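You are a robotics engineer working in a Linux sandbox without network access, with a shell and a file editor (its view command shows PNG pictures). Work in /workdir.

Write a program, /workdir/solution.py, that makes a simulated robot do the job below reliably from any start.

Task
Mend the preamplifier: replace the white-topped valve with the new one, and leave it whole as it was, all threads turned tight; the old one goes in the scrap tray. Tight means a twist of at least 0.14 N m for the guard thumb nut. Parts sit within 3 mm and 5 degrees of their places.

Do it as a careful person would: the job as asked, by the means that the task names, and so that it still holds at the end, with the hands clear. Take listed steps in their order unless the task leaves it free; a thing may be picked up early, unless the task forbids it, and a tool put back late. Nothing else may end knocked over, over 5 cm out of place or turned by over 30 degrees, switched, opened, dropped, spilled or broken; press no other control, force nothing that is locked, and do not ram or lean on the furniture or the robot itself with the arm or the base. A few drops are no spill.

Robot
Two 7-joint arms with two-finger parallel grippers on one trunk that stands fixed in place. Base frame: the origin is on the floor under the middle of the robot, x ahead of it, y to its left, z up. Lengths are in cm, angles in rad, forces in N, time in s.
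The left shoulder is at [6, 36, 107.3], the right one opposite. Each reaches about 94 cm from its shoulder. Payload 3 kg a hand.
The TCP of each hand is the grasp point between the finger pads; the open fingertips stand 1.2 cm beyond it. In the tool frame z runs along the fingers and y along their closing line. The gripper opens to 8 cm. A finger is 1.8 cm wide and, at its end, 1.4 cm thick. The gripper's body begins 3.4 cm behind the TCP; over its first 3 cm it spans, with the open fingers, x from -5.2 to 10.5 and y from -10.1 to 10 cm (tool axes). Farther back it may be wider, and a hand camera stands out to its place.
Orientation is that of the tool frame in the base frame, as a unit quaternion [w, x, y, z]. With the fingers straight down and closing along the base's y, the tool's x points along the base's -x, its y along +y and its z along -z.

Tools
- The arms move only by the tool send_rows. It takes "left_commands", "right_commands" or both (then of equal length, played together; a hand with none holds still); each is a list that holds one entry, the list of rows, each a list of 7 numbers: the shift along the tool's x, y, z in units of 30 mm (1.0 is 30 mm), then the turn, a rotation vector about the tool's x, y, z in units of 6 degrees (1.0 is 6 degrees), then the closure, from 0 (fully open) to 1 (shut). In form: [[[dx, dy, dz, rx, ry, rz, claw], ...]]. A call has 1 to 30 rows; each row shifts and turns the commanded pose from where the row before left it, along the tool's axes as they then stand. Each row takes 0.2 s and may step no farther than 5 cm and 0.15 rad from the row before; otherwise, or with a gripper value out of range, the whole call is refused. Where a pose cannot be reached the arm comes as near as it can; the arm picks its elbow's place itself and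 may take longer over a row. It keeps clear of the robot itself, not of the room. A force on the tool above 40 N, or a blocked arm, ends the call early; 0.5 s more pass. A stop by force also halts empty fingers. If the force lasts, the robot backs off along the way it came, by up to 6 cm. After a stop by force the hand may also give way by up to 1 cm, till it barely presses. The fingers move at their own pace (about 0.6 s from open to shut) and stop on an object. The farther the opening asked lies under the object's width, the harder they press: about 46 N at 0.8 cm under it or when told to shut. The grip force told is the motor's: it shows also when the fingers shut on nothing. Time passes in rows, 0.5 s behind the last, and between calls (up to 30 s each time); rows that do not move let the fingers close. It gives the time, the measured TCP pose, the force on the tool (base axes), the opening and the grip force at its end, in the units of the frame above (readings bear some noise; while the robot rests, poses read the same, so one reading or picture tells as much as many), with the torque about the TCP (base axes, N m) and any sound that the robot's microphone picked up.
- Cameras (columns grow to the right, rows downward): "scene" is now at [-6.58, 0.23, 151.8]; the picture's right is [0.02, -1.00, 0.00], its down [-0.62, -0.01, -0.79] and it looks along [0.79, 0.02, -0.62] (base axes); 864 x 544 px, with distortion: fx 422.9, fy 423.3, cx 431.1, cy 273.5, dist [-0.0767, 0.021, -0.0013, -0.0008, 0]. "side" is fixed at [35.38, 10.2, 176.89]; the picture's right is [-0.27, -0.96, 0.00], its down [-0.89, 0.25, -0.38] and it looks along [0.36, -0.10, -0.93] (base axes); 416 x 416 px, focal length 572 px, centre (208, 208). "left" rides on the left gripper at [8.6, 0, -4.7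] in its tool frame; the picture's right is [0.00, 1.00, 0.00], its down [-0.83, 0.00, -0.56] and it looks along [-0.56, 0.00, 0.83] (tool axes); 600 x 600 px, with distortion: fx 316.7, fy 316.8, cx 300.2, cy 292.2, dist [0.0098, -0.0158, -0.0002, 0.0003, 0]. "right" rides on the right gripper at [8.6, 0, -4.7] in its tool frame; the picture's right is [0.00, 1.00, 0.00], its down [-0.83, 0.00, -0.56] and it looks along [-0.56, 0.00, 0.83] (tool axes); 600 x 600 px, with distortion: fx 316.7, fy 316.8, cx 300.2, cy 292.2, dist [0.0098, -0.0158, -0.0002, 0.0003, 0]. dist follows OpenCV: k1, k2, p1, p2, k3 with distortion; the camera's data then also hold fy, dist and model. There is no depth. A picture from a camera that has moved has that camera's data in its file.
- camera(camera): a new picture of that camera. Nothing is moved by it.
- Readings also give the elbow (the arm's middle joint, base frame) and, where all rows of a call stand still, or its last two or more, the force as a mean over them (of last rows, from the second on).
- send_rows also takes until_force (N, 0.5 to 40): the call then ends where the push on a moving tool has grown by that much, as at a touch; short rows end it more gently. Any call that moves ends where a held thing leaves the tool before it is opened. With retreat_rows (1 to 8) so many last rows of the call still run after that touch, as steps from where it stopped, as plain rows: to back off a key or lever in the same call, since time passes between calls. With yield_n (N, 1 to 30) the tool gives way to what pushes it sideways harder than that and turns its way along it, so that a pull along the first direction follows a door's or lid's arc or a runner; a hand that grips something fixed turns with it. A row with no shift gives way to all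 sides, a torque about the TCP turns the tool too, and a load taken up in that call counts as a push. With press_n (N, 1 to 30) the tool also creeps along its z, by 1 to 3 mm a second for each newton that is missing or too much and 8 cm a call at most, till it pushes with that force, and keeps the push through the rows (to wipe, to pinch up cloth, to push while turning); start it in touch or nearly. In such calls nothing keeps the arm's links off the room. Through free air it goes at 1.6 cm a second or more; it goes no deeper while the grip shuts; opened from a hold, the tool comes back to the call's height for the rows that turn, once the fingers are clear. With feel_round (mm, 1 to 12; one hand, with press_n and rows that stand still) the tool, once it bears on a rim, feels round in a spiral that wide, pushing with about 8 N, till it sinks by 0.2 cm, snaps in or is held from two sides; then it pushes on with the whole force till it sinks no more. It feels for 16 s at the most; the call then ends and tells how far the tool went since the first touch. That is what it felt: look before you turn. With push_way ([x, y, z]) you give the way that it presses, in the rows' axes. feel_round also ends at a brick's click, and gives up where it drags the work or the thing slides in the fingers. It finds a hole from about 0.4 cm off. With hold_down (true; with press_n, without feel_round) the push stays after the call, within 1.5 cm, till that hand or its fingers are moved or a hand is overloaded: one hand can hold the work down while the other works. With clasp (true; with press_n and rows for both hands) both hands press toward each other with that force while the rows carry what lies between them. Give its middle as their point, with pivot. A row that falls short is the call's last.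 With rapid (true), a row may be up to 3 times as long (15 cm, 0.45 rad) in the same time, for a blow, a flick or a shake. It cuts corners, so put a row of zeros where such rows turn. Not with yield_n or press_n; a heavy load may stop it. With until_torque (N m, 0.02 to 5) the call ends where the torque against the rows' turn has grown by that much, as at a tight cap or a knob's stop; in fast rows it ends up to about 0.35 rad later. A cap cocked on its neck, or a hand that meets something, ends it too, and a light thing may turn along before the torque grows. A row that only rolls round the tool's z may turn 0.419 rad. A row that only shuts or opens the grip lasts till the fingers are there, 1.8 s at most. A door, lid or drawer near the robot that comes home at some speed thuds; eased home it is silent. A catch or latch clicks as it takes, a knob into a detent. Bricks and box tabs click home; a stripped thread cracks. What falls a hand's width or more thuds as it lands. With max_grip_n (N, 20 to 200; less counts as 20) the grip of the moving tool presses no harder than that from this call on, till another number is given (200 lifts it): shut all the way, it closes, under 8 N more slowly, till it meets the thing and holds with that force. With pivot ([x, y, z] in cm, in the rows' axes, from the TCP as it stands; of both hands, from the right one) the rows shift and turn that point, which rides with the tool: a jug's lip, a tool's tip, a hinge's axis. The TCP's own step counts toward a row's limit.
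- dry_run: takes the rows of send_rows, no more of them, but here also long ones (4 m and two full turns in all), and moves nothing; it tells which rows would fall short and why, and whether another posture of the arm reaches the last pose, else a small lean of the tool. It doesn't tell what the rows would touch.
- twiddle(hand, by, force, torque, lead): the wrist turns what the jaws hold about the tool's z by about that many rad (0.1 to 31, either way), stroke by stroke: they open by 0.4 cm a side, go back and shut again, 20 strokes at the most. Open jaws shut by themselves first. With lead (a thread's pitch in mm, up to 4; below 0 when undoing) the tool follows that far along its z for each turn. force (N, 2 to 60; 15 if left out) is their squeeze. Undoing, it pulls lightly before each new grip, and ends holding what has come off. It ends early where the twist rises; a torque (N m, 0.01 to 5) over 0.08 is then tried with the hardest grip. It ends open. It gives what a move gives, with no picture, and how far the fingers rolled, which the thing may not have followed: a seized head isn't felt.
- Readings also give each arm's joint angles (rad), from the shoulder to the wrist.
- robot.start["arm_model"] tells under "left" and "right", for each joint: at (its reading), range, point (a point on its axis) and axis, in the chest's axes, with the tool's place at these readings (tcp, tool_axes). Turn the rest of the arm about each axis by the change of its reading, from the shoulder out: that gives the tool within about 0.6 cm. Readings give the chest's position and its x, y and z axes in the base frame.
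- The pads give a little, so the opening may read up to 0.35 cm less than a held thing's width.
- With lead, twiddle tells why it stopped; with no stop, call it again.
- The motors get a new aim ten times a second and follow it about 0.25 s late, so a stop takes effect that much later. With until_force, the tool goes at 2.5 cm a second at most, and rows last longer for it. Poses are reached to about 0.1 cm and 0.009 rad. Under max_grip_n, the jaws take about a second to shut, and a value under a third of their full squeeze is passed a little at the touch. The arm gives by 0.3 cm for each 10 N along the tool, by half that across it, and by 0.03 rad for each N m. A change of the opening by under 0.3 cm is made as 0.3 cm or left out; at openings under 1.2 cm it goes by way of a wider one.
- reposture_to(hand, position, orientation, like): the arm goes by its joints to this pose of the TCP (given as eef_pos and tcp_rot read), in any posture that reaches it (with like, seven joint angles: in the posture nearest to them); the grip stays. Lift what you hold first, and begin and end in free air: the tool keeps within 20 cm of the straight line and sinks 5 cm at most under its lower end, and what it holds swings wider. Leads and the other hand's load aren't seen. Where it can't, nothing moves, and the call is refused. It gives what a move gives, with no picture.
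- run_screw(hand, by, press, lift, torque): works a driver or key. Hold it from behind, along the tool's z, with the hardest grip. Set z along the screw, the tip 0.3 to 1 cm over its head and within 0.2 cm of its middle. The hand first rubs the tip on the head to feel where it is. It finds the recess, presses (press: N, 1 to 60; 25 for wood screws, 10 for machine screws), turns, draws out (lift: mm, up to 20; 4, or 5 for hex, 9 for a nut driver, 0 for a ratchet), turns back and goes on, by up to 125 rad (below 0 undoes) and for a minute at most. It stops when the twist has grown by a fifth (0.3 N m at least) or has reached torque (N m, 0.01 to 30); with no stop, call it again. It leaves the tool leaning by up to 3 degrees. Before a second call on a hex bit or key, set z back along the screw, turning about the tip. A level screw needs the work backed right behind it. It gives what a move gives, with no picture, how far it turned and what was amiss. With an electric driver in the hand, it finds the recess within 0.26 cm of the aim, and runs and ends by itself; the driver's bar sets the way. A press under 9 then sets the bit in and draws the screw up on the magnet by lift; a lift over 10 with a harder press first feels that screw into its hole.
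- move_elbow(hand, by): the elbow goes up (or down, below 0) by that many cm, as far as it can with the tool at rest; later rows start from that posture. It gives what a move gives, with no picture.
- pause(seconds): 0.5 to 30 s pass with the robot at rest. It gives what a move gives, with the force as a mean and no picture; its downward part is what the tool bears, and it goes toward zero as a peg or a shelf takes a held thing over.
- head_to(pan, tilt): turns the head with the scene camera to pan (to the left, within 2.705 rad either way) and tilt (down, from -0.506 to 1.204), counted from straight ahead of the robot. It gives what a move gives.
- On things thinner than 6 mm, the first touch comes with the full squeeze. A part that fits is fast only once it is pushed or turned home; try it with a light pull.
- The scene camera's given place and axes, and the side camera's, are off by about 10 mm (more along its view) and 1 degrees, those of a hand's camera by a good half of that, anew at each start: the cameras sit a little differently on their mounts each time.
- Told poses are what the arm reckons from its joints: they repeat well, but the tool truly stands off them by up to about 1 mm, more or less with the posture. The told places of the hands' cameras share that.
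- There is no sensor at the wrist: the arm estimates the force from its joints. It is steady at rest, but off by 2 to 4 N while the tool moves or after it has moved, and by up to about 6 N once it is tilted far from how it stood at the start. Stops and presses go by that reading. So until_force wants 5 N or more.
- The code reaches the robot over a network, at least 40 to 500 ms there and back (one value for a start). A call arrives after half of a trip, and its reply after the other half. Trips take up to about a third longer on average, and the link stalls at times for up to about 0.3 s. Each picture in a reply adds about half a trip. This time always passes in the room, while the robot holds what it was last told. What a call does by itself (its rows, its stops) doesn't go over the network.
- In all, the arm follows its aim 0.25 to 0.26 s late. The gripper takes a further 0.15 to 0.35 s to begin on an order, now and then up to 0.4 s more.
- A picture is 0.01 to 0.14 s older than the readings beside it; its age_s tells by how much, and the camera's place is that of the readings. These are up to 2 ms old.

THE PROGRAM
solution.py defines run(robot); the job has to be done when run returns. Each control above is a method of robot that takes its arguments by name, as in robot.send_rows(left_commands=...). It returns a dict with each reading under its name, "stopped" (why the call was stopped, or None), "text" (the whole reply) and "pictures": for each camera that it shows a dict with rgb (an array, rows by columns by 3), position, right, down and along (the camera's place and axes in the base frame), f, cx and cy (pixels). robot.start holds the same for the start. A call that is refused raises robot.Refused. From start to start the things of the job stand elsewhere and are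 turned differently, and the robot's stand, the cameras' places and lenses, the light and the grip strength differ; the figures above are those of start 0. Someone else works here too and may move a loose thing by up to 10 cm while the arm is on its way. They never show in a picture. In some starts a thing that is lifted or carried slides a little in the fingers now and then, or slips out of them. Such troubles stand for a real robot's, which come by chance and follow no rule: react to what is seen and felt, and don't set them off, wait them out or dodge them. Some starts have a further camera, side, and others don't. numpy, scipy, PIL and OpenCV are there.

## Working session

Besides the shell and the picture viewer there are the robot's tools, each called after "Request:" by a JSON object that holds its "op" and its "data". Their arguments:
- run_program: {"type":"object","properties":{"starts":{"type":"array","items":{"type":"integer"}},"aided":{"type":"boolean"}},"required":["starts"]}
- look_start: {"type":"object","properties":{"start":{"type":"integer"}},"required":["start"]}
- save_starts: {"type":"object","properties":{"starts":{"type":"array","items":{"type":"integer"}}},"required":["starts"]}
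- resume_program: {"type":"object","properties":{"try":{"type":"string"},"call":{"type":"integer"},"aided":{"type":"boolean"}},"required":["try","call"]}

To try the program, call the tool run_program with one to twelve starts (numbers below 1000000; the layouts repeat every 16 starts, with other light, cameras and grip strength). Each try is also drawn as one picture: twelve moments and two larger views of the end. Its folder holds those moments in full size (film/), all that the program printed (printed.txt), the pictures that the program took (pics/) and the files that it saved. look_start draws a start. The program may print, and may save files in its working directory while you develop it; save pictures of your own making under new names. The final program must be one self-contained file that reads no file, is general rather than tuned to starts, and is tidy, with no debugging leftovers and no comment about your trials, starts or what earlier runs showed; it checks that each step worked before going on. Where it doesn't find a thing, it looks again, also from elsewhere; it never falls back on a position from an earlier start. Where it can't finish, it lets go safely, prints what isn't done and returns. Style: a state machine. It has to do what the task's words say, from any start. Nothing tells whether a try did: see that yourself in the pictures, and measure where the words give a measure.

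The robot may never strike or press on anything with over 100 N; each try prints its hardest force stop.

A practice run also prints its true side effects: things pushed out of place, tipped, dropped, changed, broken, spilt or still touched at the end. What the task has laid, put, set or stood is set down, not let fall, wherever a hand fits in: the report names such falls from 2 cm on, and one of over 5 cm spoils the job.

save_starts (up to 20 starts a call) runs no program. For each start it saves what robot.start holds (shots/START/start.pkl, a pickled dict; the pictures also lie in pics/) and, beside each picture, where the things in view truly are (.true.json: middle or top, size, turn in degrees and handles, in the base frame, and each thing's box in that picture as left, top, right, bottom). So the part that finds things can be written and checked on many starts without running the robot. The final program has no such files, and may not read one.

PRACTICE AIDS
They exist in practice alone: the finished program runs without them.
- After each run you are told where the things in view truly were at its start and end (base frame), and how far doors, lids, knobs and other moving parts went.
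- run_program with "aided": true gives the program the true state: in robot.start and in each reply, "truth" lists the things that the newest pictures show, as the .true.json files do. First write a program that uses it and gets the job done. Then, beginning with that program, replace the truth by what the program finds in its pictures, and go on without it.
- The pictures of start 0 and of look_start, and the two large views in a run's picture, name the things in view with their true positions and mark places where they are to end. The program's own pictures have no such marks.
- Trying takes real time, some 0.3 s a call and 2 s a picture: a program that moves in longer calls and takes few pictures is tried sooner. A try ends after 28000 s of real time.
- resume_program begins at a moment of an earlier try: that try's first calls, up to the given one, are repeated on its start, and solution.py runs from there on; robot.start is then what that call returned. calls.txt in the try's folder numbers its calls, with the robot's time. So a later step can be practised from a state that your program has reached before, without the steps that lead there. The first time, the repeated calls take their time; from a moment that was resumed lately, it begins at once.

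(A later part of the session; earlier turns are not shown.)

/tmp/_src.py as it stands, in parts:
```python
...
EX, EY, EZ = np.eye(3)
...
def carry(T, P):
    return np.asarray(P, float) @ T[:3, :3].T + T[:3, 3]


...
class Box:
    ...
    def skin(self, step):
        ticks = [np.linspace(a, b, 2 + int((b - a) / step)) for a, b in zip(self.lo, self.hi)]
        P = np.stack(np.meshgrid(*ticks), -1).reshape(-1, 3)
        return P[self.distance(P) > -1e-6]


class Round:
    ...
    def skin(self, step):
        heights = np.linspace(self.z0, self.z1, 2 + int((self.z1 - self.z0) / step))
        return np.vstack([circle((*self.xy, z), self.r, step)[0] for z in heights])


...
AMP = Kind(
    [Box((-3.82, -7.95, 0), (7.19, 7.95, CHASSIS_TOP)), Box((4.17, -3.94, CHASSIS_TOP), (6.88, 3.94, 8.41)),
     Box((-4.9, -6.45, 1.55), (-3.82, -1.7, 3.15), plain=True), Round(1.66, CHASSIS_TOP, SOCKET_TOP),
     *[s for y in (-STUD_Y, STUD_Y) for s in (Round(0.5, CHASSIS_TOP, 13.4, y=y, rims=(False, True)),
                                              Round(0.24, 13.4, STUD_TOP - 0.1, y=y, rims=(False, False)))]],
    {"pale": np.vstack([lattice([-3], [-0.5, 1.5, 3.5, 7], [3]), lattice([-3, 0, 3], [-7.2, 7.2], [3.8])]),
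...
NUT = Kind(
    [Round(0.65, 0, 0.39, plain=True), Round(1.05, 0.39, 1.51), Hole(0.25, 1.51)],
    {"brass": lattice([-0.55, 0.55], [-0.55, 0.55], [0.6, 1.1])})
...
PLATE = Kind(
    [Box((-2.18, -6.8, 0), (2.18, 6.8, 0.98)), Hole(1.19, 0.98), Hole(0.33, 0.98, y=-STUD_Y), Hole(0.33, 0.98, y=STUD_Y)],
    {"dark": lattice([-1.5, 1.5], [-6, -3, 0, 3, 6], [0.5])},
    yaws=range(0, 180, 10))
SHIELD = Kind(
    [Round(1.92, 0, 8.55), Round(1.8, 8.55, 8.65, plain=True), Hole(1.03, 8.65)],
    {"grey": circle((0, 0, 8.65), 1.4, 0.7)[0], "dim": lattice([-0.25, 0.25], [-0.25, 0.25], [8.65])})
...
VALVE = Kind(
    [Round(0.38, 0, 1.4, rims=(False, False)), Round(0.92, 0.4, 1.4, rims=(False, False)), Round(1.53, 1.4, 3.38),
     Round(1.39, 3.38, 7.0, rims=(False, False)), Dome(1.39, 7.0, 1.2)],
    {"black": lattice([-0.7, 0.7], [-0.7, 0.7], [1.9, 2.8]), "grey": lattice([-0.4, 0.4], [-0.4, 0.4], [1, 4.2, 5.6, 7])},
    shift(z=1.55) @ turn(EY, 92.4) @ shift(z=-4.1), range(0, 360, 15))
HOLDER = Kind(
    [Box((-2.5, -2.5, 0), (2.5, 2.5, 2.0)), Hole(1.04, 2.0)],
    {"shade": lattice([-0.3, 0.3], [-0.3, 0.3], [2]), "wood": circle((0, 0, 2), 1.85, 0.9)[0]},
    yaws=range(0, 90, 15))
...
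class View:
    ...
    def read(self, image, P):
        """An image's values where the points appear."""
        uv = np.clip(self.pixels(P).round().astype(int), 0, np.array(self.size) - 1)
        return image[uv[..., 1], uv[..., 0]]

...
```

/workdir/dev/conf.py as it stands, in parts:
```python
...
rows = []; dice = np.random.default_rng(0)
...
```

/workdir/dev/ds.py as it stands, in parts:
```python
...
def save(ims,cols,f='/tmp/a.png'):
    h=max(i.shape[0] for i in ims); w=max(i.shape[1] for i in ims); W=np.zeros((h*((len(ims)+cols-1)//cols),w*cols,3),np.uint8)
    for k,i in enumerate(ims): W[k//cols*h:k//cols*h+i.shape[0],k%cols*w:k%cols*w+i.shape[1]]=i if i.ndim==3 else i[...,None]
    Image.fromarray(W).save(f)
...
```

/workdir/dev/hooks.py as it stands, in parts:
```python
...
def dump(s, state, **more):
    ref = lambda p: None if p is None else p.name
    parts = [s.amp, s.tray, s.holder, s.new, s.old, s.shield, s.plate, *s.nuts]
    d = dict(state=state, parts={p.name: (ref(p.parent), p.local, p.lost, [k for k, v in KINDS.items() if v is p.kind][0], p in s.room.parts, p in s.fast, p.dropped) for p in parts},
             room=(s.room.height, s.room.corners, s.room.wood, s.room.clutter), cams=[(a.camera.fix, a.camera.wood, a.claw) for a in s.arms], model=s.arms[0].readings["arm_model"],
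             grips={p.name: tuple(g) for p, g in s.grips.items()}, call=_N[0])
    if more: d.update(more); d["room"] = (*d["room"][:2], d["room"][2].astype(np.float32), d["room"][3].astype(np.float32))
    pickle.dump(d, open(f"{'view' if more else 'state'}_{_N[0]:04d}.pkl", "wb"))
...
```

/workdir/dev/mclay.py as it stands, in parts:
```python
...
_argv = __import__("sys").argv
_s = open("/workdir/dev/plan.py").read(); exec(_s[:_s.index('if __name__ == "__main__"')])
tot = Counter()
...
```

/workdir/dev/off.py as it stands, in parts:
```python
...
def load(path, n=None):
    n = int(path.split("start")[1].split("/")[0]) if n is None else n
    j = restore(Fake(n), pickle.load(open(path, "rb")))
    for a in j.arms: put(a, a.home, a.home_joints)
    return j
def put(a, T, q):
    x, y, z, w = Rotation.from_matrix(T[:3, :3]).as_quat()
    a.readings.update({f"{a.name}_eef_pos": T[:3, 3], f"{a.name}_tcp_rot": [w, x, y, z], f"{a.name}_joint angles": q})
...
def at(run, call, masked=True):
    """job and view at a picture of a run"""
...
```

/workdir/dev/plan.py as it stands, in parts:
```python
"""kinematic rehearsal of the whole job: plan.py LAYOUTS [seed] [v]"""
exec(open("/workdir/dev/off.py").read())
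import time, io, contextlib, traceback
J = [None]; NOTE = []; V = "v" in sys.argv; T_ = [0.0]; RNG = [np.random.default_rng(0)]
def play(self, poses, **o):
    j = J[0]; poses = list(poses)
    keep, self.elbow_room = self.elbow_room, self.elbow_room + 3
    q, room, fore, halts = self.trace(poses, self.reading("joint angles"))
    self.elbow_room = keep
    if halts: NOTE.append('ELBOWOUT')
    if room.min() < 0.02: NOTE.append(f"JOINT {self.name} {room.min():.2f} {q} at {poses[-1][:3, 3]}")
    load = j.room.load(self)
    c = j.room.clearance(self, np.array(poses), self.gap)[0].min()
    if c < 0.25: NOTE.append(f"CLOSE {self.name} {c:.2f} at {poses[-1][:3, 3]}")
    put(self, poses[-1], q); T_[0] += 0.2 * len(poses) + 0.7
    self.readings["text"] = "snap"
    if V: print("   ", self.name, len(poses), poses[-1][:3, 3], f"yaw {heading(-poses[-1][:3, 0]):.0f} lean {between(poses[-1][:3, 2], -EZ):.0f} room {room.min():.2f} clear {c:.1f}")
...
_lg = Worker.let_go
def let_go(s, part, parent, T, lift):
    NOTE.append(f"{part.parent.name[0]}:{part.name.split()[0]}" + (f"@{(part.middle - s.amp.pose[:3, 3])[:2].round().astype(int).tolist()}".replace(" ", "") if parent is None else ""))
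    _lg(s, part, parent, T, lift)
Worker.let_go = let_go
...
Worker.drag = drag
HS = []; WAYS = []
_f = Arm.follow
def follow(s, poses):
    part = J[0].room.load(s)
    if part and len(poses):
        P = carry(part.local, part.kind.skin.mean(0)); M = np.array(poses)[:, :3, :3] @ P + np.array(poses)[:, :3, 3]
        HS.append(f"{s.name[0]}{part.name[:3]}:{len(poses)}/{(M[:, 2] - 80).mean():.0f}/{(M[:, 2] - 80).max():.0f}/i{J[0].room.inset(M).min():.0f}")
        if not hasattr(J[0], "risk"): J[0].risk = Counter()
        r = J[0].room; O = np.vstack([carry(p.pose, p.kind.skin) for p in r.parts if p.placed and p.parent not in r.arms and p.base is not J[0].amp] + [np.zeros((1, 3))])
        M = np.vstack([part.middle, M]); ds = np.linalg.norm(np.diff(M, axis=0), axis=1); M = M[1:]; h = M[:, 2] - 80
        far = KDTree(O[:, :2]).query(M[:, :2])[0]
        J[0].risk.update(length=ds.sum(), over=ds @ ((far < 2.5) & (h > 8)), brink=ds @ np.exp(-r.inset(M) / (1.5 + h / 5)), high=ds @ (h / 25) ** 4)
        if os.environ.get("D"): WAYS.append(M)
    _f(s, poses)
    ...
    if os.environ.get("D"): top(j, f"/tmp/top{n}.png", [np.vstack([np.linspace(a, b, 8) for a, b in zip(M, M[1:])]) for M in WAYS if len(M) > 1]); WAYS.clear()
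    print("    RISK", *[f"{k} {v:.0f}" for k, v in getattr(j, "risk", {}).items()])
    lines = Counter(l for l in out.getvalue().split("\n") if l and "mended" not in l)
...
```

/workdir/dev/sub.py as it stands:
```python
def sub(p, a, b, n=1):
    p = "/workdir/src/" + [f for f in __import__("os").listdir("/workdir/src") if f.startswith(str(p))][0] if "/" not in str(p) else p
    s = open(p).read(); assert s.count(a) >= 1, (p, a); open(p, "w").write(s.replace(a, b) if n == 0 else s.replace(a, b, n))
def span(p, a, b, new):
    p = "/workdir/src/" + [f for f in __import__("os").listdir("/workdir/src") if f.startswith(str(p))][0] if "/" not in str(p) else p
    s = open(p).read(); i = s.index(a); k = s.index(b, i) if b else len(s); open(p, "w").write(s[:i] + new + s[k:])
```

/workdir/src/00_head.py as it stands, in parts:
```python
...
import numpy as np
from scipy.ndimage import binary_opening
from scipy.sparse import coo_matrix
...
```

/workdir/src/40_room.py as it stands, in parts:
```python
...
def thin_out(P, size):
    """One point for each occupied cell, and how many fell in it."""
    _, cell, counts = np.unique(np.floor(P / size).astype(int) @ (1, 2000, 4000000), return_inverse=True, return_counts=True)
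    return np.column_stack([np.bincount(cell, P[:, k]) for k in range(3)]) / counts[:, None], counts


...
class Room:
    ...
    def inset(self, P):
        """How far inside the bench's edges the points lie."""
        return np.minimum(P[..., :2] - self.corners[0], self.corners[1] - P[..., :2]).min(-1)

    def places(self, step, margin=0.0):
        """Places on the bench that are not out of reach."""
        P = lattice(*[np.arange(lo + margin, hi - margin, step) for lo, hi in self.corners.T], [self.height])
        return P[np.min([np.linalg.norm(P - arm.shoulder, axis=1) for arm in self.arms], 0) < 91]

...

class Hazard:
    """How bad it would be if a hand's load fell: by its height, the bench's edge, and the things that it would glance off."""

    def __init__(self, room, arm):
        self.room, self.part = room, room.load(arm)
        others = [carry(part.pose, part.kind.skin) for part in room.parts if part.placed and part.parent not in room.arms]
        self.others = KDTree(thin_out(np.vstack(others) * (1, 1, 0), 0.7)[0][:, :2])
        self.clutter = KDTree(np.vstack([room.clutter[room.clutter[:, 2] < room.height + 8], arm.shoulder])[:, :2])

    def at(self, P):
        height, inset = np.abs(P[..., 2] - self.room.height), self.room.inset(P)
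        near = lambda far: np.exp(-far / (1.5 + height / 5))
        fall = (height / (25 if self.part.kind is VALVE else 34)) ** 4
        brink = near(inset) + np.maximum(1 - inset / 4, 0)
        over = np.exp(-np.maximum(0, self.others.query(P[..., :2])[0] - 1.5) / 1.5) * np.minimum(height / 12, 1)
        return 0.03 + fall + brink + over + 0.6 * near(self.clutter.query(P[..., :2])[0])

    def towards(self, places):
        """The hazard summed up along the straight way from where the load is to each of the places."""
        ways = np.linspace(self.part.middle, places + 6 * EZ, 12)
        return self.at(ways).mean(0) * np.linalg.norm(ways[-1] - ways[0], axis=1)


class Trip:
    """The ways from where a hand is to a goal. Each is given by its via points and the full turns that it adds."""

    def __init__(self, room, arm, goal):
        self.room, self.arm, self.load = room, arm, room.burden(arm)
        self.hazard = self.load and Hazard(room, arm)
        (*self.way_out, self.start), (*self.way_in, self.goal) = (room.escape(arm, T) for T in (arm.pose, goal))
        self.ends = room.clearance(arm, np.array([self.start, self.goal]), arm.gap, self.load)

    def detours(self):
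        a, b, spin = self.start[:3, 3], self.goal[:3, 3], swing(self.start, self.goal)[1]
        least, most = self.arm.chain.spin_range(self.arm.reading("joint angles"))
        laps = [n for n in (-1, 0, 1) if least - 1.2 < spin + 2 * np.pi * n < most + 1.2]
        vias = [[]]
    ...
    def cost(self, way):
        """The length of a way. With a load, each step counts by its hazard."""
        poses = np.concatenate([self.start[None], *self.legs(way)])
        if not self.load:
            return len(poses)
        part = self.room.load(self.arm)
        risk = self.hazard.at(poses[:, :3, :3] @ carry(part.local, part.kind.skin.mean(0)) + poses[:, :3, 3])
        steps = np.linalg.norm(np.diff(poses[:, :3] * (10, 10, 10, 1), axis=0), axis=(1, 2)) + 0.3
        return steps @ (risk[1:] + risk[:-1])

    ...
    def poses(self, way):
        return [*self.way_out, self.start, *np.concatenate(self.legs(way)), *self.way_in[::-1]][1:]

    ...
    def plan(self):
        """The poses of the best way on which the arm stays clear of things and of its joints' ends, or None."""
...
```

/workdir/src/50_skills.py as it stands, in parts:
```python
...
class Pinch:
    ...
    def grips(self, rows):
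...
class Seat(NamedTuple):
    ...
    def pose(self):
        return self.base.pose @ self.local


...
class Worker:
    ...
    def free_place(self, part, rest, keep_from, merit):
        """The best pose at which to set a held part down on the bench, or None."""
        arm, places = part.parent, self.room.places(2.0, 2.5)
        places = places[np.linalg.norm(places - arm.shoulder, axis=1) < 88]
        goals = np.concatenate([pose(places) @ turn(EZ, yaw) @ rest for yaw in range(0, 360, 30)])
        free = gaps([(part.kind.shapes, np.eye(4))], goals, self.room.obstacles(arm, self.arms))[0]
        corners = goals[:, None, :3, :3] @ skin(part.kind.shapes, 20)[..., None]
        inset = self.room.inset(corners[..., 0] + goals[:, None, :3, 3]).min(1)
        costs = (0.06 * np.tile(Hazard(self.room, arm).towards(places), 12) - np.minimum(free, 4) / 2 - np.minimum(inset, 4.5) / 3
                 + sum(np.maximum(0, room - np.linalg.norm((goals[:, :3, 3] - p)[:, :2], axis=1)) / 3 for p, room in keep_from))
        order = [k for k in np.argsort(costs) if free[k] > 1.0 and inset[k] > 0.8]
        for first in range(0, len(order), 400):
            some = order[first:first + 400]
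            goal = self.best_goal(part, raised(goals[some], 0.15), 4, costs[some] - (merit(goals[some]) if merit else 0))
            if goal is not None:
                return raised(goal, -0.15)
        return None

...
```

View /tmp/a.png

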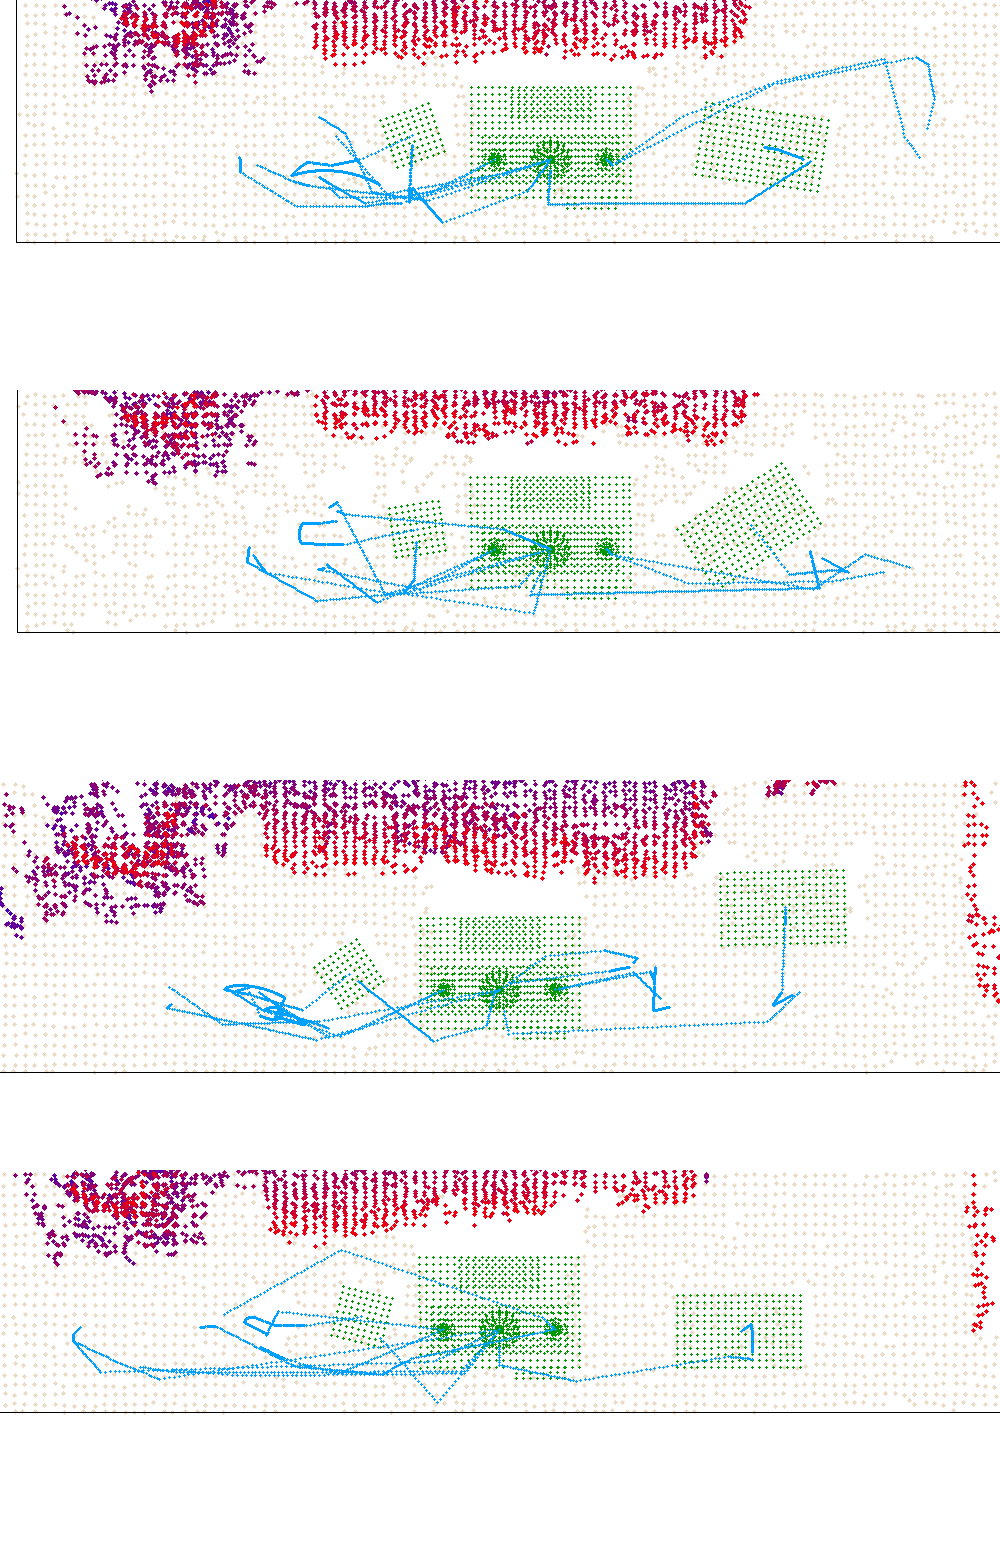

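```bash
cd /workdir; cat > dev/dropsim.py <<'E'
"""own drop model: dropsim.py PART"""
import mujoco, numpy as np, sys
from scipy.spatial.transform import Rotation
def cyl(r,z0,z1,x=0,y=0,extra=""): return f'<geom type="cylinder" size="{r/100} {(z1-z0)/200}" pos="{x/100} {y/100} {(z0+z1)/200}" {extra}/>'
def box(lo,hi,extra=""):
    lo,hi=np.array(lo)/100,np.array(hi)/100
    return f'<geom type="box" size="{" ".join(map(str,(hi-lo)/2))}" pos="{" ".join(map(str,(hi+lo)/2))}" {extra}/>'
def valve(d='density="700"'): return cyl(0.92,0,1.4,extra=d)+cyl(1.53,1.4,3.38,extra=d)+f'<geom type="capsule" size="0.0139 0.017" pos="0 0 0.051" {d}/>'
PARTS={"nut":(cyl(0.65,0,0.39,extra='density="8000"')+cyl(1.05,0.39,1.51,extra='density="8000"'),0.8),
 "plate":(box((-2.18,-6.8,0),(2.18,6.8,0.98),'density="1200"'),0.5),
 "shield":(cyl(1.92,0,8.65,extra='density="400"'),4.3),"valve":(valve(),4.1)}
def model(part,hx=2,hy=16,solref="0.006 0.6"):
    guard={"nut":3,"plate":2,"shield":1,"valve":0}[part]
    amp=box((-3.82,-7.95,0),(7.19,7.95,4.45))+box((4.17,-3.94,4.45),(6.88,3.94,8.41))+cyl(1.66,4.45,6.05)+"".join(cyl(0.5,4.45,13.4,y=y)+cyl(0.24,13.4,15.5,y=y) for y in(-5.6,5.6))
    if guard>=1: amp+='<geom type="capsule" size="0.0139 0.027" pos="0 0 0.087"/>'
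    if guard>=2: amp+=cyl(1.92,4.45,13.1)
    if guard>=3: amp+=box((-2.18,-6.8,13.42),(2.18,6.8,14.4))
    holder=box((hx-2.5,hy-2.5,0),(hx+2.5,hy+2.5,2))+cyl(1.53,2,4,hx,hy)+f'<geom type="capsule" size="0.0139 0.017" pos="{hx/100} {hy/100} 0.057"/>'
    return mujoco.MjModel.from_xml_string(f'''<mujoco><option timestep="0.002" cone="elliptic" impratio="5" integrator="implicitfast"><flag multiccd="enable"/></option>
<default><geom solref="{solref}" friction="0.5 0.003 0.0001" condim="6"/></default><worldbody>
{box((-8.2,-75,-10),(32,45,0))}{box((32,-75,0),(35,45,50))}<geom type="box" size="0.002 0.21 0.15" pos="0.145 0 0.145" euler="0 15 0"/>{amp}{holder}
<body><freejoint/>{PARTS[part][0]}</body></worldbody></mujoco>''')
def drop(m,part,x,y,z,rng,v=0.12):
    d=mujoco.MjData(m); R=Rotation.from_rotvec(rng.normal(0,0.04,3)); d.qpos[:3]=np.array([x,y,z])/100-R.apply([0,0,PARTS[part][1]/100]); d.qpos[3:]=np.roll(R.as_quat(),1)
    d.qvel[:3]=(rng.normal(0,0.03),v*rng.uniform(-1,1),0); d.qvel[3:]=rng.normal(0,1.0,3)
    for k in range(40):
        mujoco.mj_step(m,d,50)
        if d.qpos[2]<-0.12: return None
        if k>3 and np.abs(d.qvel).max()<0.05: break
    return d.xipos[1]*100
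if __name__=="__main__":
  for part in sys.argv[1].split(","):
    m=model(part,solref=sys.argv[2]); rng=np.random.default_rng(0); xs=(-6.5,-5,-3.5,-2,0,2,4,6,8); N=40
    print(part,"  dx",*[f"{x:5}" for x in xs])
    for y,zs in {"nut":((5.6,(17.5,)),(10.5,(10,17)),(16,(12,17)),(28,(5,10,17))),"plate":((5,(18,)),(10,(18,)),(16,(12,18)),(30,(5,10,18))),
                 "shield":((3,(20,)),(10,(20,)),(16,(15,20)),(28,(8,14,20))),"valve":((2,(13,)),(6,(21,)),(-10,(13,20)),(-18,(8,13,20)))}[part]:
        for z in zs:
            res=[[drop(m,part,x+rng.uniform(-.7,.7),y+rng.uniform(-1.5,1.5),z,rng) for _ in range(N)] for x in xs]
            print(f"dy{y:5} z{z:5}",*[f"{100*sum(r is None for r in R)//N:2}/{100*sum(r is not None and (r[0]>8 and abs(r[1])<22 or r[0]>22) for r in R)//N:<2}" for R in res],flush=True)
E
export OMP_NUM_THREADS=1; time (python dev/dropsim.py nut,plate,shield,valve "0.006 0.6" > /tmp/d1.txt & python dev/dropsim.py nut,plate,shield,valve "0.005 1" > /tmp/d2.txt; wait); paste /tmp/d1.txt /tmp/d2.txt
```

```text
nut   dx  -6.5    -5  -3.5    -2     0     2     4     6     8	nut   dx  -6.5    -5  -3.5    -2     0     2     4     6     8
dy  5.6 z 17.5 35/0  30/0  45/0  45/2  10/2   2/17  5/22  0/35  2/87	dy  5.6 z 17.5 27/0  40/0  50/0  47/0   2/5   0/17  2/27  0/30  0/82
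dy 10.5 z   10 25/0  10/0   2/0   0/0   0/0   2/2   5/7   0/17  0/50	dy 10.5 z   10 22/0   2/0   0/0   0/0   2/5   2/2   2/5   0/17  0/50
dy 10.5 z   17 37/0  27/0  15/0   5/2  12/7   0/0   0/5   0/35  5/50	dy 10.5 z   17 37/0  22/0   5/0   5/0  15/2   2/7   2/2   0/35  0/62
dy   16 z   12 30/0  20/0   7/0  15/0  42/0  10/15  0/35  0/37  0/42	dy   16 z   12 25/0  12/0   2/0  20/0  25/0   7/12  2/32  0/37  0/57
dy   16 z   17 45/0  27/0  10/2  20/0  55/2  12/20  2/40  0/42  2/47	dy   16 z   17 45/0  15/0   0/0  15/0  27/0  17/27  2/55  0/45  2/52
dy   28 z    5 15/0   0/0   0/0   0/0   0/0   0/0   0/0   0/0   0/0 	dy   28 z    5 15/0   0/0   0/0   0/0   0/0   0/0   0/0   0/0   0/0 
dy   28 z   10 32/0  20/0   0/0   2/0   0/0   0/0   0/0   0/0   0/0 	dy   28 z   10 27/0   5/0   0/0   0/0   0/0   0/0   0/0   0/0   0/0 
dy   28 z   17 20/0  10/0  10/0   0/0   0/0   0/0   0/0   0/0   0/0 	dy   28 z   17 20/0   5/0   0/0   0/0   0/0   0/0   0/0   0/0   0/0 
plate   dx  -6.5    -5  -3.5    -2     0     2     4     6     8	plate   dx  -6.5    -5  -3.5    -2     0     2     4     6     8
dy    5 z   18 60/0  92/0  85/0  80/0  52/0   0/2   0/2   0/35  0/97	dy    5 z   18 55/0  82/0  85/0  90/0  40/2   0/5   0/7   0/20  0/97
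dy   10 z   18 30/0  57/0  35/0  62/0  57/0   0/0   0/20  0/55  0/80	dy   10 z   18 27/0  65/0  25/0  77/0  50/0   0/0   0/22  0/50  0/75
dy   16 z   12  2/0   0/0   0/0   2/0   2/0   2/10  0/40  0/17  0/20	dy   16 z   12  2/0   0/0   0/0   0/0   0/0   2/10  0/40  0/17  0/20
dy   16 z   18  2/0   0/0   2/0   7/0  35/0  22/2   0/25  0/17  0/22	dy   16 z   18  0/0   0/0   0/0   0/0  25/0  20/5   0/27  0/17  0/17
dy   30 z    5  0/0   0/0   0/0   0/0   0/0   0/0   0/0   0/0   0/0 	dy   30 z    5  0/0   0/0   0/0   0/0   0/0   0/0   0/0   0/0   0/0 
dy   30 z   10  2/0   0/0   0/0   0/0   0/0   0/0   0/0   0/0   0/0 	dy   30 z   10  2/0   0/0   0/0   0/0   0/0   0/0   0/0   0/0   0/0 
dy   30 z   18  2/0   0/0   0/0   0/0   0/0   0/0   0/0   0/0   0/0 	dy   30 z   18  0/0   0/0   0/0   0/0   0/0   0/0   0/0   0/0   0/0 
shield   dx  -6.5    -5  -3.5    -2     0     2     4     6     8	shield   dx  -6.5    -5  -3.5    -2     0     2     4     6     8
dy    3 z   20 65/0  95/0  92/0  92/0  45/5   0/15  7/7   0/37  0/97	dy    3 z   20 67/0  97/0  90/0  87/0  47/5   0/15  2/2   0/42  0/97
dy   10 z   20 62/0  60/0  52/0  40/0  22/0   2/2   0/17  0/17  0/30	dy   10 z   20 55/0  55/0  45/0  40/0  17/0   2/2   0/27  0/10  0/30
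dy   16 z   15 55/0  42/0  40/0  82/0  57/0  35/2  17/17  7/32  5/32	dy   16 z   15 60/0  42/0  40/0  82/0  55/2  30/0  17/25 10/52  7/32
dy   16 z   20 45/0  35/0  40/0  85/0  72/0  40/10  5/20  7/32 20/30	dy   16 z   20 55/0  40/0  50/0  82/0  47/2  45/2   7/27 20/25 15/30
dy   28 z    8 27/0  10/0  10/0   2/0   2/0   0/0   0/0   0/0   0/5 	dy   28 z    8 32/0   5/0  12/0   5/0   0/0   0/0   0/0   0/0   0/2 
dy   28 z   14 42/0  27/0  32/2  22/2   7/2   7/0   0/2   5/0   2/0 	dy   28 z   14 37/0  30/0  22/0  20/0   5/0   2/0   7/0   5/0   0/0 
dy   28 z   20 42/0  27/2  27/2  12/0  10/2   0/0   5/0   2/0   0/2 	dy   28 z   20 42/0  30/0  30/7  17/5   7/2   2/0   5/0   2/0   0/0 
valve   dx  -6.5    -5  -3.5    -2     0     2     4     6     8	valve   dx  -6.5    -5  -3.5    -2     0     2     4     6     8
dy    2 z   13 57/0  97/0  85/0  72/0  35/0   2/10 45/2   0/22  0/100	dy    2 z   13 55/0  90/0  75/0  72/0  37/0   5/5  27/5   0/25  0/100
dy    6 z   21 67/0  75/0  77/0  52/0  45/5   2/30  5/2   2/27  0/67	dy    6 z   21 67/0  70/0  77/0  57/0  42/2   5/32  7/12  2/27  0/77
dy  -10 z   13 52/0  50/0  40/0  15/2   0/0   2/0  12/2  12/10 17/42	dy  -10 z   13 50/0  50/0  42/0  12/2   0/2   2/0  10/0   7/7  17/35
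dy  -10 z   20 52/0  47/0  25/0  15/0  12/0   2/2  10/0  20/5  15/35	dy  -10 z   20 57/0  47/0  25/0  10/0  10/0   2/2  10/0  15/7  25/40
dy  -18 z    8 17/0  17/0  25/0  10/0   0/0   0/0   0/0   0/2   2/25	dy  -18 z    8 15/0  20/0  30/0  12/0   0/0   0/0   0/2   0/7   0/22
dy  -18 z   13 42/2  30/0  22/0  15/2   0/0   0/2   0/2   0/5   2/15	dy  -18 z   13 40/2  32/0  22/0  12/5   0/0   0/2   0/10  0/10  0/15
dy  -18 z   20 20/5  35/0  37/0  20/0   0/5   0/2   0/2   0/12  2/30	dy  -18 z   20 22/5  32/0  40/0  20/2   0/5   0/0   0/2   0/10  2/30
real	1m20.290s
user	2m36.543s
sys	0m0.108s
```

```bash
cd /workdir; cat > dev/dropdata.py <<'E'
exec(open("/workdir/dev/dropsim.py").read().split('if __name__')[0]); import pickle
seed=int(sys.argv[1]); rng=np.random.default_rng(seed); out=[]
H={"nut":(0.8,1.05,1.05),"plate":(0.5,2.2,6.8),"shield":(4.3,1.9,1.9),"valve":(4.1,1.5,1.5)}
for part in PARTS:
  for rep in range(6):
    hx,hy=rng.uniform(-2,7),rng.uniform(13.5,19); m=model(part,hx,hy,["0.006 0.6","0.005 1"][rep%2])
    for k in range(2500):
        x,y=rng.uniform(-8,7),rng.uniform(-22,30); z=H[part][0]+rng.uniform(1,20)
        d=mujoco.MjData(m); ok=True
        for up in (-1.2,0,3,6,9,12):
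            d.qpos[:3]=np.array([x,y,z-H[part][0]+up])/100; mujoco.mj_forward(m,d)
            if d.ncon: ok=False; break
        if not ok: continue
        r=drop(m,part,x,y,z,rng); out.append((part,hx,hy,x,y,z,r if r is None else r.copy()))
pickle.dump(out,open(f"/tmp/drops{seed}.pkl","wb")); print(len(out))
E
export OMP_NUM_THREADS=1; time (python dev/dropdata.py 1 & python dev/dropdata.py 2; wait)
```

```text
48468
48313
real	6m33.029s
user	12m58.301s
sys	0m2.163s
```

```bash
cd /workdir; cat > /tmp/fit.py <<'E'
exec(open("/workdir/dev/off.py").read())
from scipy.ndimage import map_coordinates
from scipy.optimize import least_squares
from collections import defaultdict
D=defaultdict(list)
for s in (1,2):
    for part,hx,hy,x,y,z,r in pickle.load(open(f"/tmp/drops{s}.pkl","rb")): D[part,hx,hy].append((x,y,z,r))
K={"nut":NUT,"plate":PLATE,"shield":SHIELD,"valve":VALVE}; CELL=0.75; rows=[]
for (part,hx,hy),R in D.items():
    g={"nut":3,"plate":2,"shield":1,"valve":0}[part]
    P=[AMP.skin,HOLDER.skin+(hx,hy,0),VALVE.skin+(hx,hy,0.6)]+[VALVE.skin+(0,0,4.6),SHIELD.skin+(0,0,4.45),PLATE.skin+(0,0,13.42)][:g]
    P=np.vstack(P); corner=P[:,:2].min(0)-2; cells=((P[:,:2]-corner)/CELL).round().astype(int); relief=np.zeros(cells.max(0)+3); np.maximum.at(relief,tuple(cells.T),P[:,2])
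    pts=thin_out(K[part].skin,1.2)[0]; pts-=pts.mean(0); X=np.array([r[:3] for r in R]); Q=X[:,None]+pts
    tops=map_coordinates(relief,np.moveaxis(Q[...,:2]-corner,-1,0)/CELL,order=1)
    w=np.exp(tops); gl=-(w@pts[:,:2])/w.sum(1)[:,None]/pts[:,:2].std(0)
    def bad(r):
        if r is None: return 1.0
        if r[0]>8 and abs(r[1])<22 or r[0]>22: return 0.45
        if part=="shield" and r[2]>4.6: return 0.35
        return 0.0
    hit=np.hypot(X[:,0]-hx,np.maximum(0,np.abs(X[:,1]-hy)-(5 if part=="plate" else 0)))<3
    rows.append(np.column_stack([X,gl,tops.max(1),np.maximum([bad(r[3]) for r in R],0.15*hit),np.full(len(X),list(K).index(part))]))
A=np.vstack(rows); np.save("/tmp/A.npy",A)
E
cat > /tmp/fit2.py <<'E'
import numpy as np
from scipy.optimize import least_squares
np.set_printoptions(suppress=True,precision=2,linewidth=200)
A=np.load("/tmp/A.npy"); x,y,h,gx,gy,top,bad,kind=A.T
def model(p):
    t0,t1,s0,s1,s2,a,c,c0,base,lim=p
    land=x+np.clip(gx,-1,1)*(t0+t1*h)
    scale=s0+s1*h+s2*top
    return base*np.minimum(top,8)+a*np.minimum(lim,np.exp(-(land+8.2)/scale))+c*np.exp(-np.maximum(0,10.5-land)/c0)*(np.abs(y)<22)
r=least_squares(lambda p:model(p)-bad,[2,.2,1.5,.2,.2,.6,.4,3,0.01,1.2]); print(r.x, 1-(r.fun**2).mean()/bad.var())
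m=model(r.x)
for k in range(4): print(k,bad[kind==k].mean().round(2),m[kind==k].mean().round(2),np.corrcoef(m[kind==k],bad[kind==k])[0,1].round(2))
for k in (0,1,2,3):
  print("kind",k)
  for y0,y1 in ((-8,8),(8,12),(13,19),(24,30)):
    s=(kind==k)&(y>y0)&(y<y1)&(h>13); print(y0,y1,*[f"{100*bad[s&(abs(x-u)<.75)].mean():3.0f}/{100*m[s&(abs(x-u)<.75)].mean():<3.0f}" for u in np.arange(-7,7,1.5)])
E
export OMP_NUM_THREADS=1; python /tmp/fit.py; python /tmp/fit2.py
```

```text
[-2.44  0.51 -0.25  0.23  0.14  0.68  0.16  4.73  0.01  0.94] 0.2643927467612074
0 0.13 0.18 0.46
1 0.14 0.26 0.57
2 0.32 0.24 0.58
3 0.29 0.22 0.48
kind 0
-8 8  41/50   35/50   57/70   50/67   15/33    6/27   15/23   13/22   12/18   23/20 
8 12  31/50   26/36   24/34   12/18   10/14    9/11   11/9     6/9    11/9    17/10 
13 19  38/49   26/33   20/28   20/29   24/26   28/21   23/16   18/13   18/12   17/12 
24 30  38/49   17/33    4/22    2/14    2/10    1/7     0/4     0/3     0/2     1/1  
kind 1
-8 8  34/61   80/69   87/72   90/73   82/54   14/25    7/24    7/25    3/19   17/23 
8 12  34/53   49/69   60/69   50/65   63/57   17/27    8/24    8/25   11/20   19/23 
13 19  17/52   10/49   24/50   29/38   24/32   15/26   14/23   14/21   15/17   20/18 
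24 30  15/50    1/34    2/24    1/17    1/12    1/9     1/6     1/6     1/4     1/3  
kind 2
-8 8  76/55   87/68   94/68   78/55   78/60   44/28   30/25   28/27   28/21   34/23 
8 12  71/51   59/50   52/43   45/28   32/18   23/15   24/14   17/11   21/12   21/14 
13 19  64/52   46/39   50/37   40/33   34/26   29/24   33/24   23/19   23/17   26/16 
24 30  56/51   38/35   26/24   30/17   17/12    8/8     7/6     5/4     8/3     6/2  
kind 3
-8 8  68/53   80/65   79/64   65/38   58/37   26/23   16/20   28/30   17/20   26/22 
8 12  58/51   61/46   42/42   40/24   35/17   17/15   19/13   15/11   12/11   18/11 
13 19  55/51   44/36   39/28   45/26   45/34   37/29   23/21   31/22   24/18   21/15 
24 30  46/50   33/35   36/24   21/16   12/11    8/8     4/6     3/4     6/3     7/2  /tmp/fit2.py:9: RuntimeWarning: overflow encountered in exp
  return base*np.minimum(top,8)+a*np.minimum(lim,np.exp(-(land+8.2)/scale))+c*np.exp(-np.maximum(0,10.5-land)/c0)*(np.abs(y)<22)
```

```bash
cd /workdir; export OMP_NUM_THREADS=1; python - <<'E'
exec(open("dev/sub.py").read())
sub("00", "from scipy.ndimage import binary_opening", "from scipy.ndimage import binary_opening, map_coordinates")
span(40, "class Hazard:", "class Trip:", '''class Hazard:
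    """How bad it would be if a hand's load fell.

    It glances off the highest thing under it, and should land neither near the bench's edge nor among the clutter.
    """
    CELL = 0.75

    def __init__(self, room, arm):
        self.room, self.part = room, room.load(arm)
        self.points = thin_out(self.part.kind.skin, 1.2)[0]
        self.clutter = KDTree(np.vstack([room.clutter[room.clutter[:, 2] < room.height + 8], arm.shoulder])[:, :2])
        P = np.vstack([carry(part.pose, part.kind.skin) for part in room.parts if part.placed and part.parent not in room.arms])
        self.corner = P[:, :2].min(0) - 2
        cells = np.round((P[:, :2] - self.corner) / self.CELL).astype(int)
        self.relief = np.zeros(cells.max(0) + 3)
        np.maximum.at(self.relief, tuple(cells.T), P[:, 2] - room.height)

    def at(self, poses):
        """The hazard with the load at each of the poses."""
        P = poses[:, :3, :3] @ self.points.T + poses[:, :3, 3:]
        middle, height = P[:, :2].mean(2), np.abs(P[:, 2].mean(1) - self.room.height)
        tops = map_coordinates(self.relief, (P[:, :2].swapaxes(0, 1) - self.corner[:, None, None]) / self.CELL, order=1)
        contact = (P[:, :2] * np.exp(tops)[:, None]).sum(2) / np.exp(tops).sum(1, keepdims=True)
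        landing = middle + 0.35 * height[:, None] * np.clip((middle - contact) / P[:, :2].std(2), -1, 1)
        scatter = 0.3 + 0.22 * height + 0.14 * tops.max(1)
        edge = 0.65 * np.exp(-np.maximum(0, self.room.inset(landing)) / scatter) + np.clip(1 - self.room.inset(middle) / 3, 0, 2) / 2
        fall = (height / (27 if self.part.kind is VALVE else 48)) ** 4
        return 0.015 + 0.01 * np.minimum(tops.max(1), 8) + edge + fall + 0.2 * np.exp(-self.clutter.query(landing)[0] / 4.5)

    def towards(self, places):
        """The hazard summed up along the straight way from where the load is to each of the places."""
        moves = places + 6 * EZ - self.part.middle
        return np.mean([self.at(pose(u * moves) @ self.part.pose) for u in np.linspace(0, 1, 12)], 0) * np.linalg.norm(moves, axis=1)


''')
span(40, '''        part = self.room.load(self.arm)
        risk = self.hazard.at(''', '''        steps = np.linalg.norm(np.diff(poses''', '''        risk = self.hazard.at(poses @ self.load[1])
''')
sub(50, "0.06 * np.tile(Hazard", "0.2 * np.tile(Hazard")
s=open("/workdir/dev/plan.py").read()
s=s.replace('''        if os.environ.get("D"): WAYS''','''        J[0].risk.update(H=10 * ds @ HZ(r, s).at(np.array(poses) @ part.local))
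        if os.environ.get("D"): WAYS''').replace("HS = []; WAYS = []","""HS = []; WAYS = []
if "Hazard" not in globals():
    from scipy.ndimage import map_coordinates
    _t = open("/workdir/src/40_room.py").read(); exec(_t[_t.index("class Hazard"):_t.index("class Trip")])
HZ = Hazard""")
open("/workdir/dev/plan.py","w").write(s)
E
(sed 's#/workdir/dev/off.py#/tmp/old/off.py#' dev/plan.py > /tmp/old/plan.py; timeout 550 python /tmp/old/plan.py "(0,2,4,6,10,12)" > /tmp/p_old.txt 2>&1 &) ; D=1 timeout 550 python dev/plan.py "(0,2,4,6,10,12)" > /tmp/p_new.txt 2>&1; sleep 25; grep RISK /tmp/p_old.txt; echo; cut -c1-330 /tmp/p_new.txt;  python - <<'E'
import cv2,numpy as np
ims=[cv2.imread(f"/tmp/top{n}.png")[330:720,150:1150] for n in (0,4,10,12)]
cv2.imwrite("/tmp/a.png",np.vstack(ims))
E
```

```text
    RISK length 384 over 170 brink 58 high 57 H 885
    RISK length 441 over 124 brink 74 high 65 H 962
    RISK length 370 over 157 brink 51 high 62 H 833
    RISK length 424 over 136 brink 75 high 87 H 957
    RISK length 406 over 147 brink 64 high 64 H 846
    RISK length 425 over 184 brink 76 high 76 H 955

    RISK length 396 over 180 brink 59 high 59 H 764
0 cpu 23 t 328 Vh[-4,6,-1] l:new l:left@[-2,23] r:right@[6,-37] l:guard@[2,31] l:shield@[-2,39] r:old elb l:new l:shield Vp[-5,0,0] l:guard repost 
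    RISK length 399 over 114 brink 72 high 81 H 886
2 cpu 26 t 339 l:new@[1,28] Vh[-8,3,0] l:new l:left@[-2,28] r:right@[6,-42] l:guard@[0,36] l:shield@[6,16] elb repost r:old elb l:new l:shield Vp[-5,0,0] l:guard 
    RISK length 368 over 163 brink 51 high 55 H 681
4 cpu 22 t 326 elb Vh[-4,6,0] l:new l:left@[-2,22] r:right@[6,-36] l:guard@[2,30] l:shield@[4,22] r:old elb l:new l:shield Vp[-5,0,0] l:guard 
    RISK length 375 over 78 brink 50 high 49 H 638
6 cpu 30 t 336 l:new@[0,25] l:new repost l:left@[-2,25] l:right@[-2,-19] l:guard@[0,35] l:shield@[2,-15] r:old elb elb l:new l:shield Vp[-5,0,0] l:guard 
    RISK length 412 over 138 brink 61 high 76 H 713
10 cpu 31 t 338 l:new@[0,25] l:new l:left@[-2,25] l:right@[-2,-17] l:guard@[2,31] l:shield@[-2,41] repost r:old elb repost l:new l:shield Vp[-5,0,0] l:guard 
    RISK length 442 over 173 brink 82 high 97 H 968
12 cpu 24 t 312 Vh[-4,6,3] l:new l:left@[-2,26] l:right@[0,32] l:guard@[0,48] l:shield@[-2,40] repost r:old elb elb l:new l:shield Vp[-5,0,0] l:guard 
```

View /tmp/a.png

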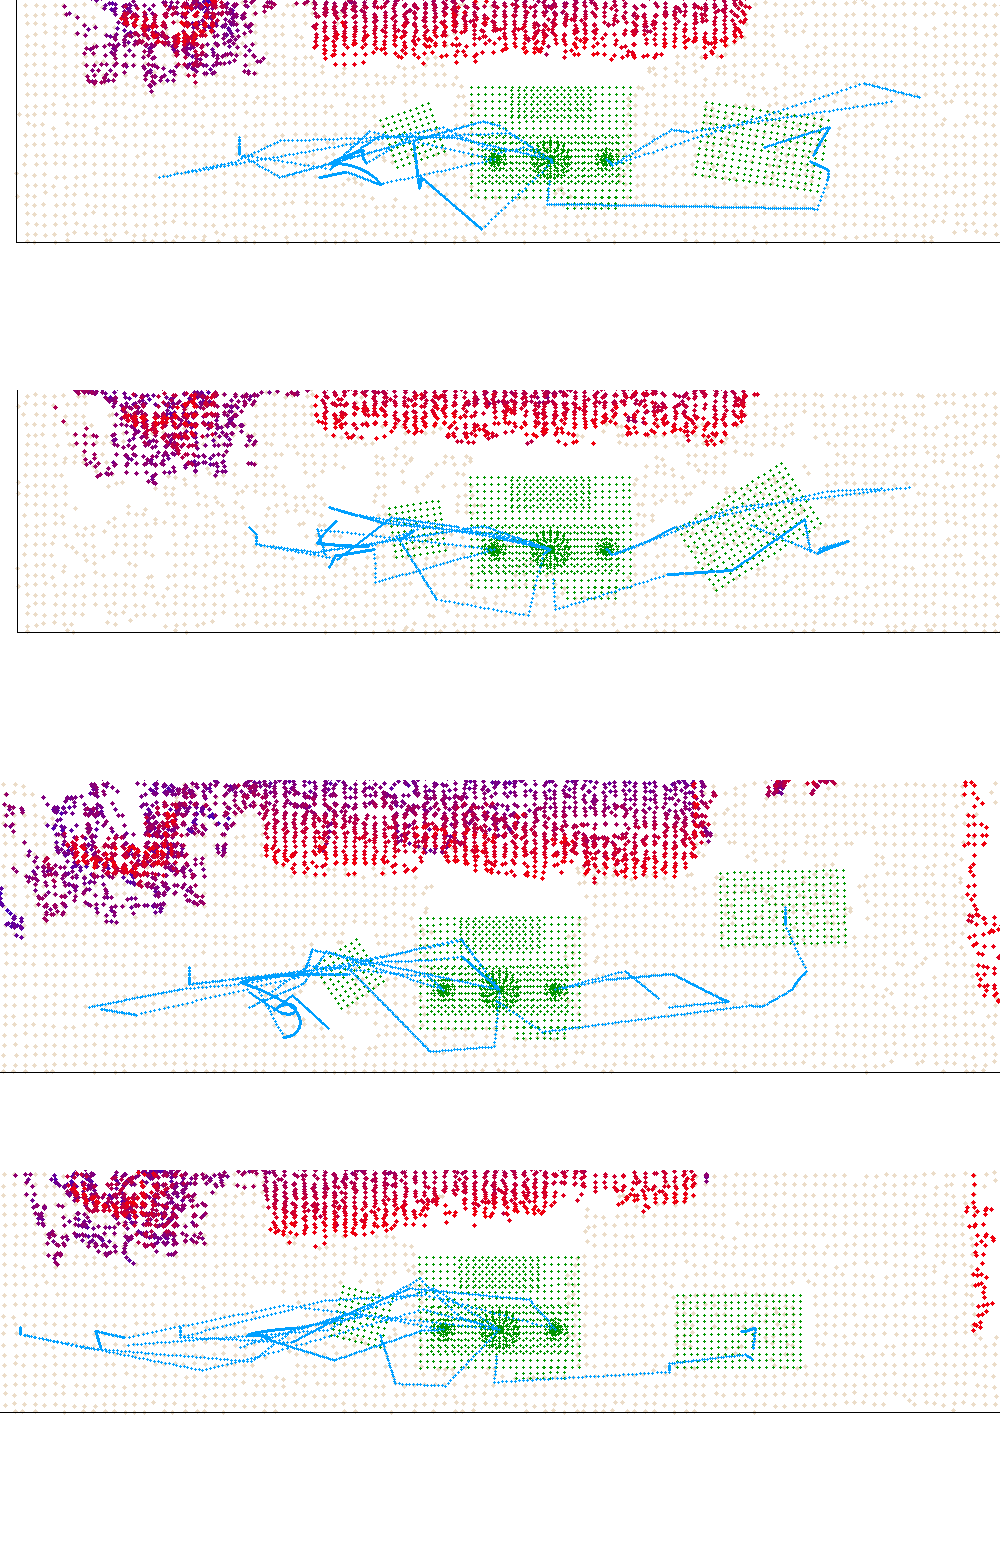

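```bash
cd /workdir; export OMP_NUM_THREADS=1; python - <<'E'
s=open("/workdir/dev/plan.py").read()
s=s.replace('''    put(self, poses[-1], q); T_''','''    if load and os.environ.get("B") and not o:
        M = np.array([self.pose, *poses]) @ load.local; c = M[:, :3, :3] @ load.kind.skin.mean(0) + M[:, :3, 3]; ds = np.linalg.norm(np.diff(c, axis=0), axis=1); hz = HZ(j.room, self).at(M); hz = (hz[1:] + hz[:-1]) / 2
        if not BR or BR[-1][0] is not j.grips[load] or BR[-1][1] != load.name[:3] or BR[-1][4]: BR.append([j.grips[load], load.name[:3], [], [], False])
        BR[-1][2] += list(ds); BR[-1][3] += list(hz)
    put(self, poses[-1], q); T_''').replace("J = [None];","BR = []; J = [None];")
s=s.replace("    _lg(s, part, parent, T, lift)","    if BR: BR[-1][4] = True\n    _lg(s, part, parent, T, lift)")
s=s.replace('''    print("    RISK"''','''    if BR:
        f = lambda d, h: (np.array(d) * h)[np.cumsum(d) < 28].sum() / max(1e-6, np.array(d)[np.cumsum(d) < 28].sum())
        print("    ", *[f"{n}:{sum(d):.0f}cm/{np.dot(d, h):.1f}/{100 * f(d, h):.0f}%" for _, n, d, h, _ in BR], f"SUM {sum(np.dot(b[2], b[3]) for b in BR):.0f} FIRST {100 * np.mean([f(b[2], b[3]) for b in BR]):.1f}"); BR.clear()
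    print("    RISK"''')
open("/workdir/dev/plan.py","w").write(s)
E
(sed 's#/workdir/dev/off.py#/tmp/old/off.py#' dev/plan.py > /tmp/old/plan.py; B=1 timeout 550 python /tmp/old/plan.py "(0,4,10,12)" > /tmp/p_old.txt 2>&1 &) ; B=1 D=1 timeout 550 python dev/plan.py "(0,4,10,12)" > /tmp/p_new.txt 2>&1; sleep 15; grep SUM /tmp/p_old.txt; echo; grep SUM /tmp/p_new.txt
```

```text
     new:33cm/2.4/7% lef:33cm/5.2/19% rig:46cm/4.8/16% gua:48cm/14.9/46% shi:61cm/10.4/26% old:47cm/19.0/59% old:16cm/1.3/8% new:30cm/9.7/34% shi:60cm/17.1/13% gua:56cm/16.3/9% rig:44cm/5.1/5% lef:31cm/4.4/12% SUM 111 FIRST 21.1
     new:38cm/2.4/6% lef:33cm/4.9/17% rig:44cm/5.0/17% gua:44cm/9.9/34% shi:50cm/11.5/29% old:43cm/22.1/56% old:24cm/1.7/7% new:35cm/14.7/45% shi:45cm/8.7/14% gua:56cm/15.4/8% rig:43cm/4.7/5% lef:33cm/4.1/8% SUM 105 FIRST 20.5
     new:34cm/1.6/5% new:49cm/3.2/6% lef:33cm/4.7/17% rig:36cm/4.3/15% gua:47cm/12.2/40% shi:67cm/10.8/25% old:40cm/15.6/52% old:16cm/0.9/6% new:33cm/13.5/44% shi:66cm/14.3/15% gua:59cm/18.0/9% rig:27cm/3.6/13% lef:33cm/4.4/9% SUM 107 FIRST 19.8
     new:25cm/1.6/6% lef:32cm/5.6/21% rig:49cm/8.6/26% gua:64cm/12.8/32% shi:62cm/13.2/30% old:40cm/15.9/49% old:16cm/1.1/7% new:30cm/11.0/38% shi:59cm/11.2/11% gua:74cm/22.7/10% rig:49cm/8.1/8% lef:33cm/4.7/11% SUM 117 FIRST 20.8

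     new:40cm/2.8/7% lef:33cm/5.2/18% rig:44cm/4.9/17% gua:47cm/8.5/27% shi:61cm/10.6/26% old:44cm/20.0/51% old:19cm/1.4/7% new:36cm/12.1/37% shi:59cm/10.1/9% gua:58cm/15.7/8% rig:43cm/4.7/6% lef:33cm/4.3/9% SUM 100 FIRST 18.5
     new:37cm/2.3/6% lef:35cm/5.0/18% rig:42cm/4.6/16% gua:46cm/8.3/27% shi:46cm/9.1/26% old:46cm/16.4/48% old:22cm/1.4/6% new:35cm/11.4/34% shi:45cm/8.4/14% gua:58cm/14.5/6% rig:42cm/4.5/6% lef:35cm/4.1/7% SUM 90 FIRST 17.9
     new:24cm/0.9/4% new:38cm/2.3/5% lef:35cm/4.6/17% rig:38cm/3.9/13% gua:50cm/8.7/26% shi:65cm/11.8/23% old:41cm/14.0/45% old:18cm/0.9/5% new:33cm/11.9/38% shi:67cm/12.7/15% gua:58cm/13.8/6% rig:28cm/3.4/12% lef:34cm/4.0/7% SUM 93 FIRST 16.7
     new:38cm/3.3/8% lef:38cm/6.2/21% rig:53cm/8.9/25% gua:64cm/12.2/29% shi:71cm/15.3/27% old:40cm/17.6/54% old:11cm/0.8/7% new:30cm/10.3/37% shi:62cm/11.6/12% gua:73cm/21.5/12% rig:50cm/7.7/7% lef:34cm/4.6/10% SUM 120 FIRST 20.6
```

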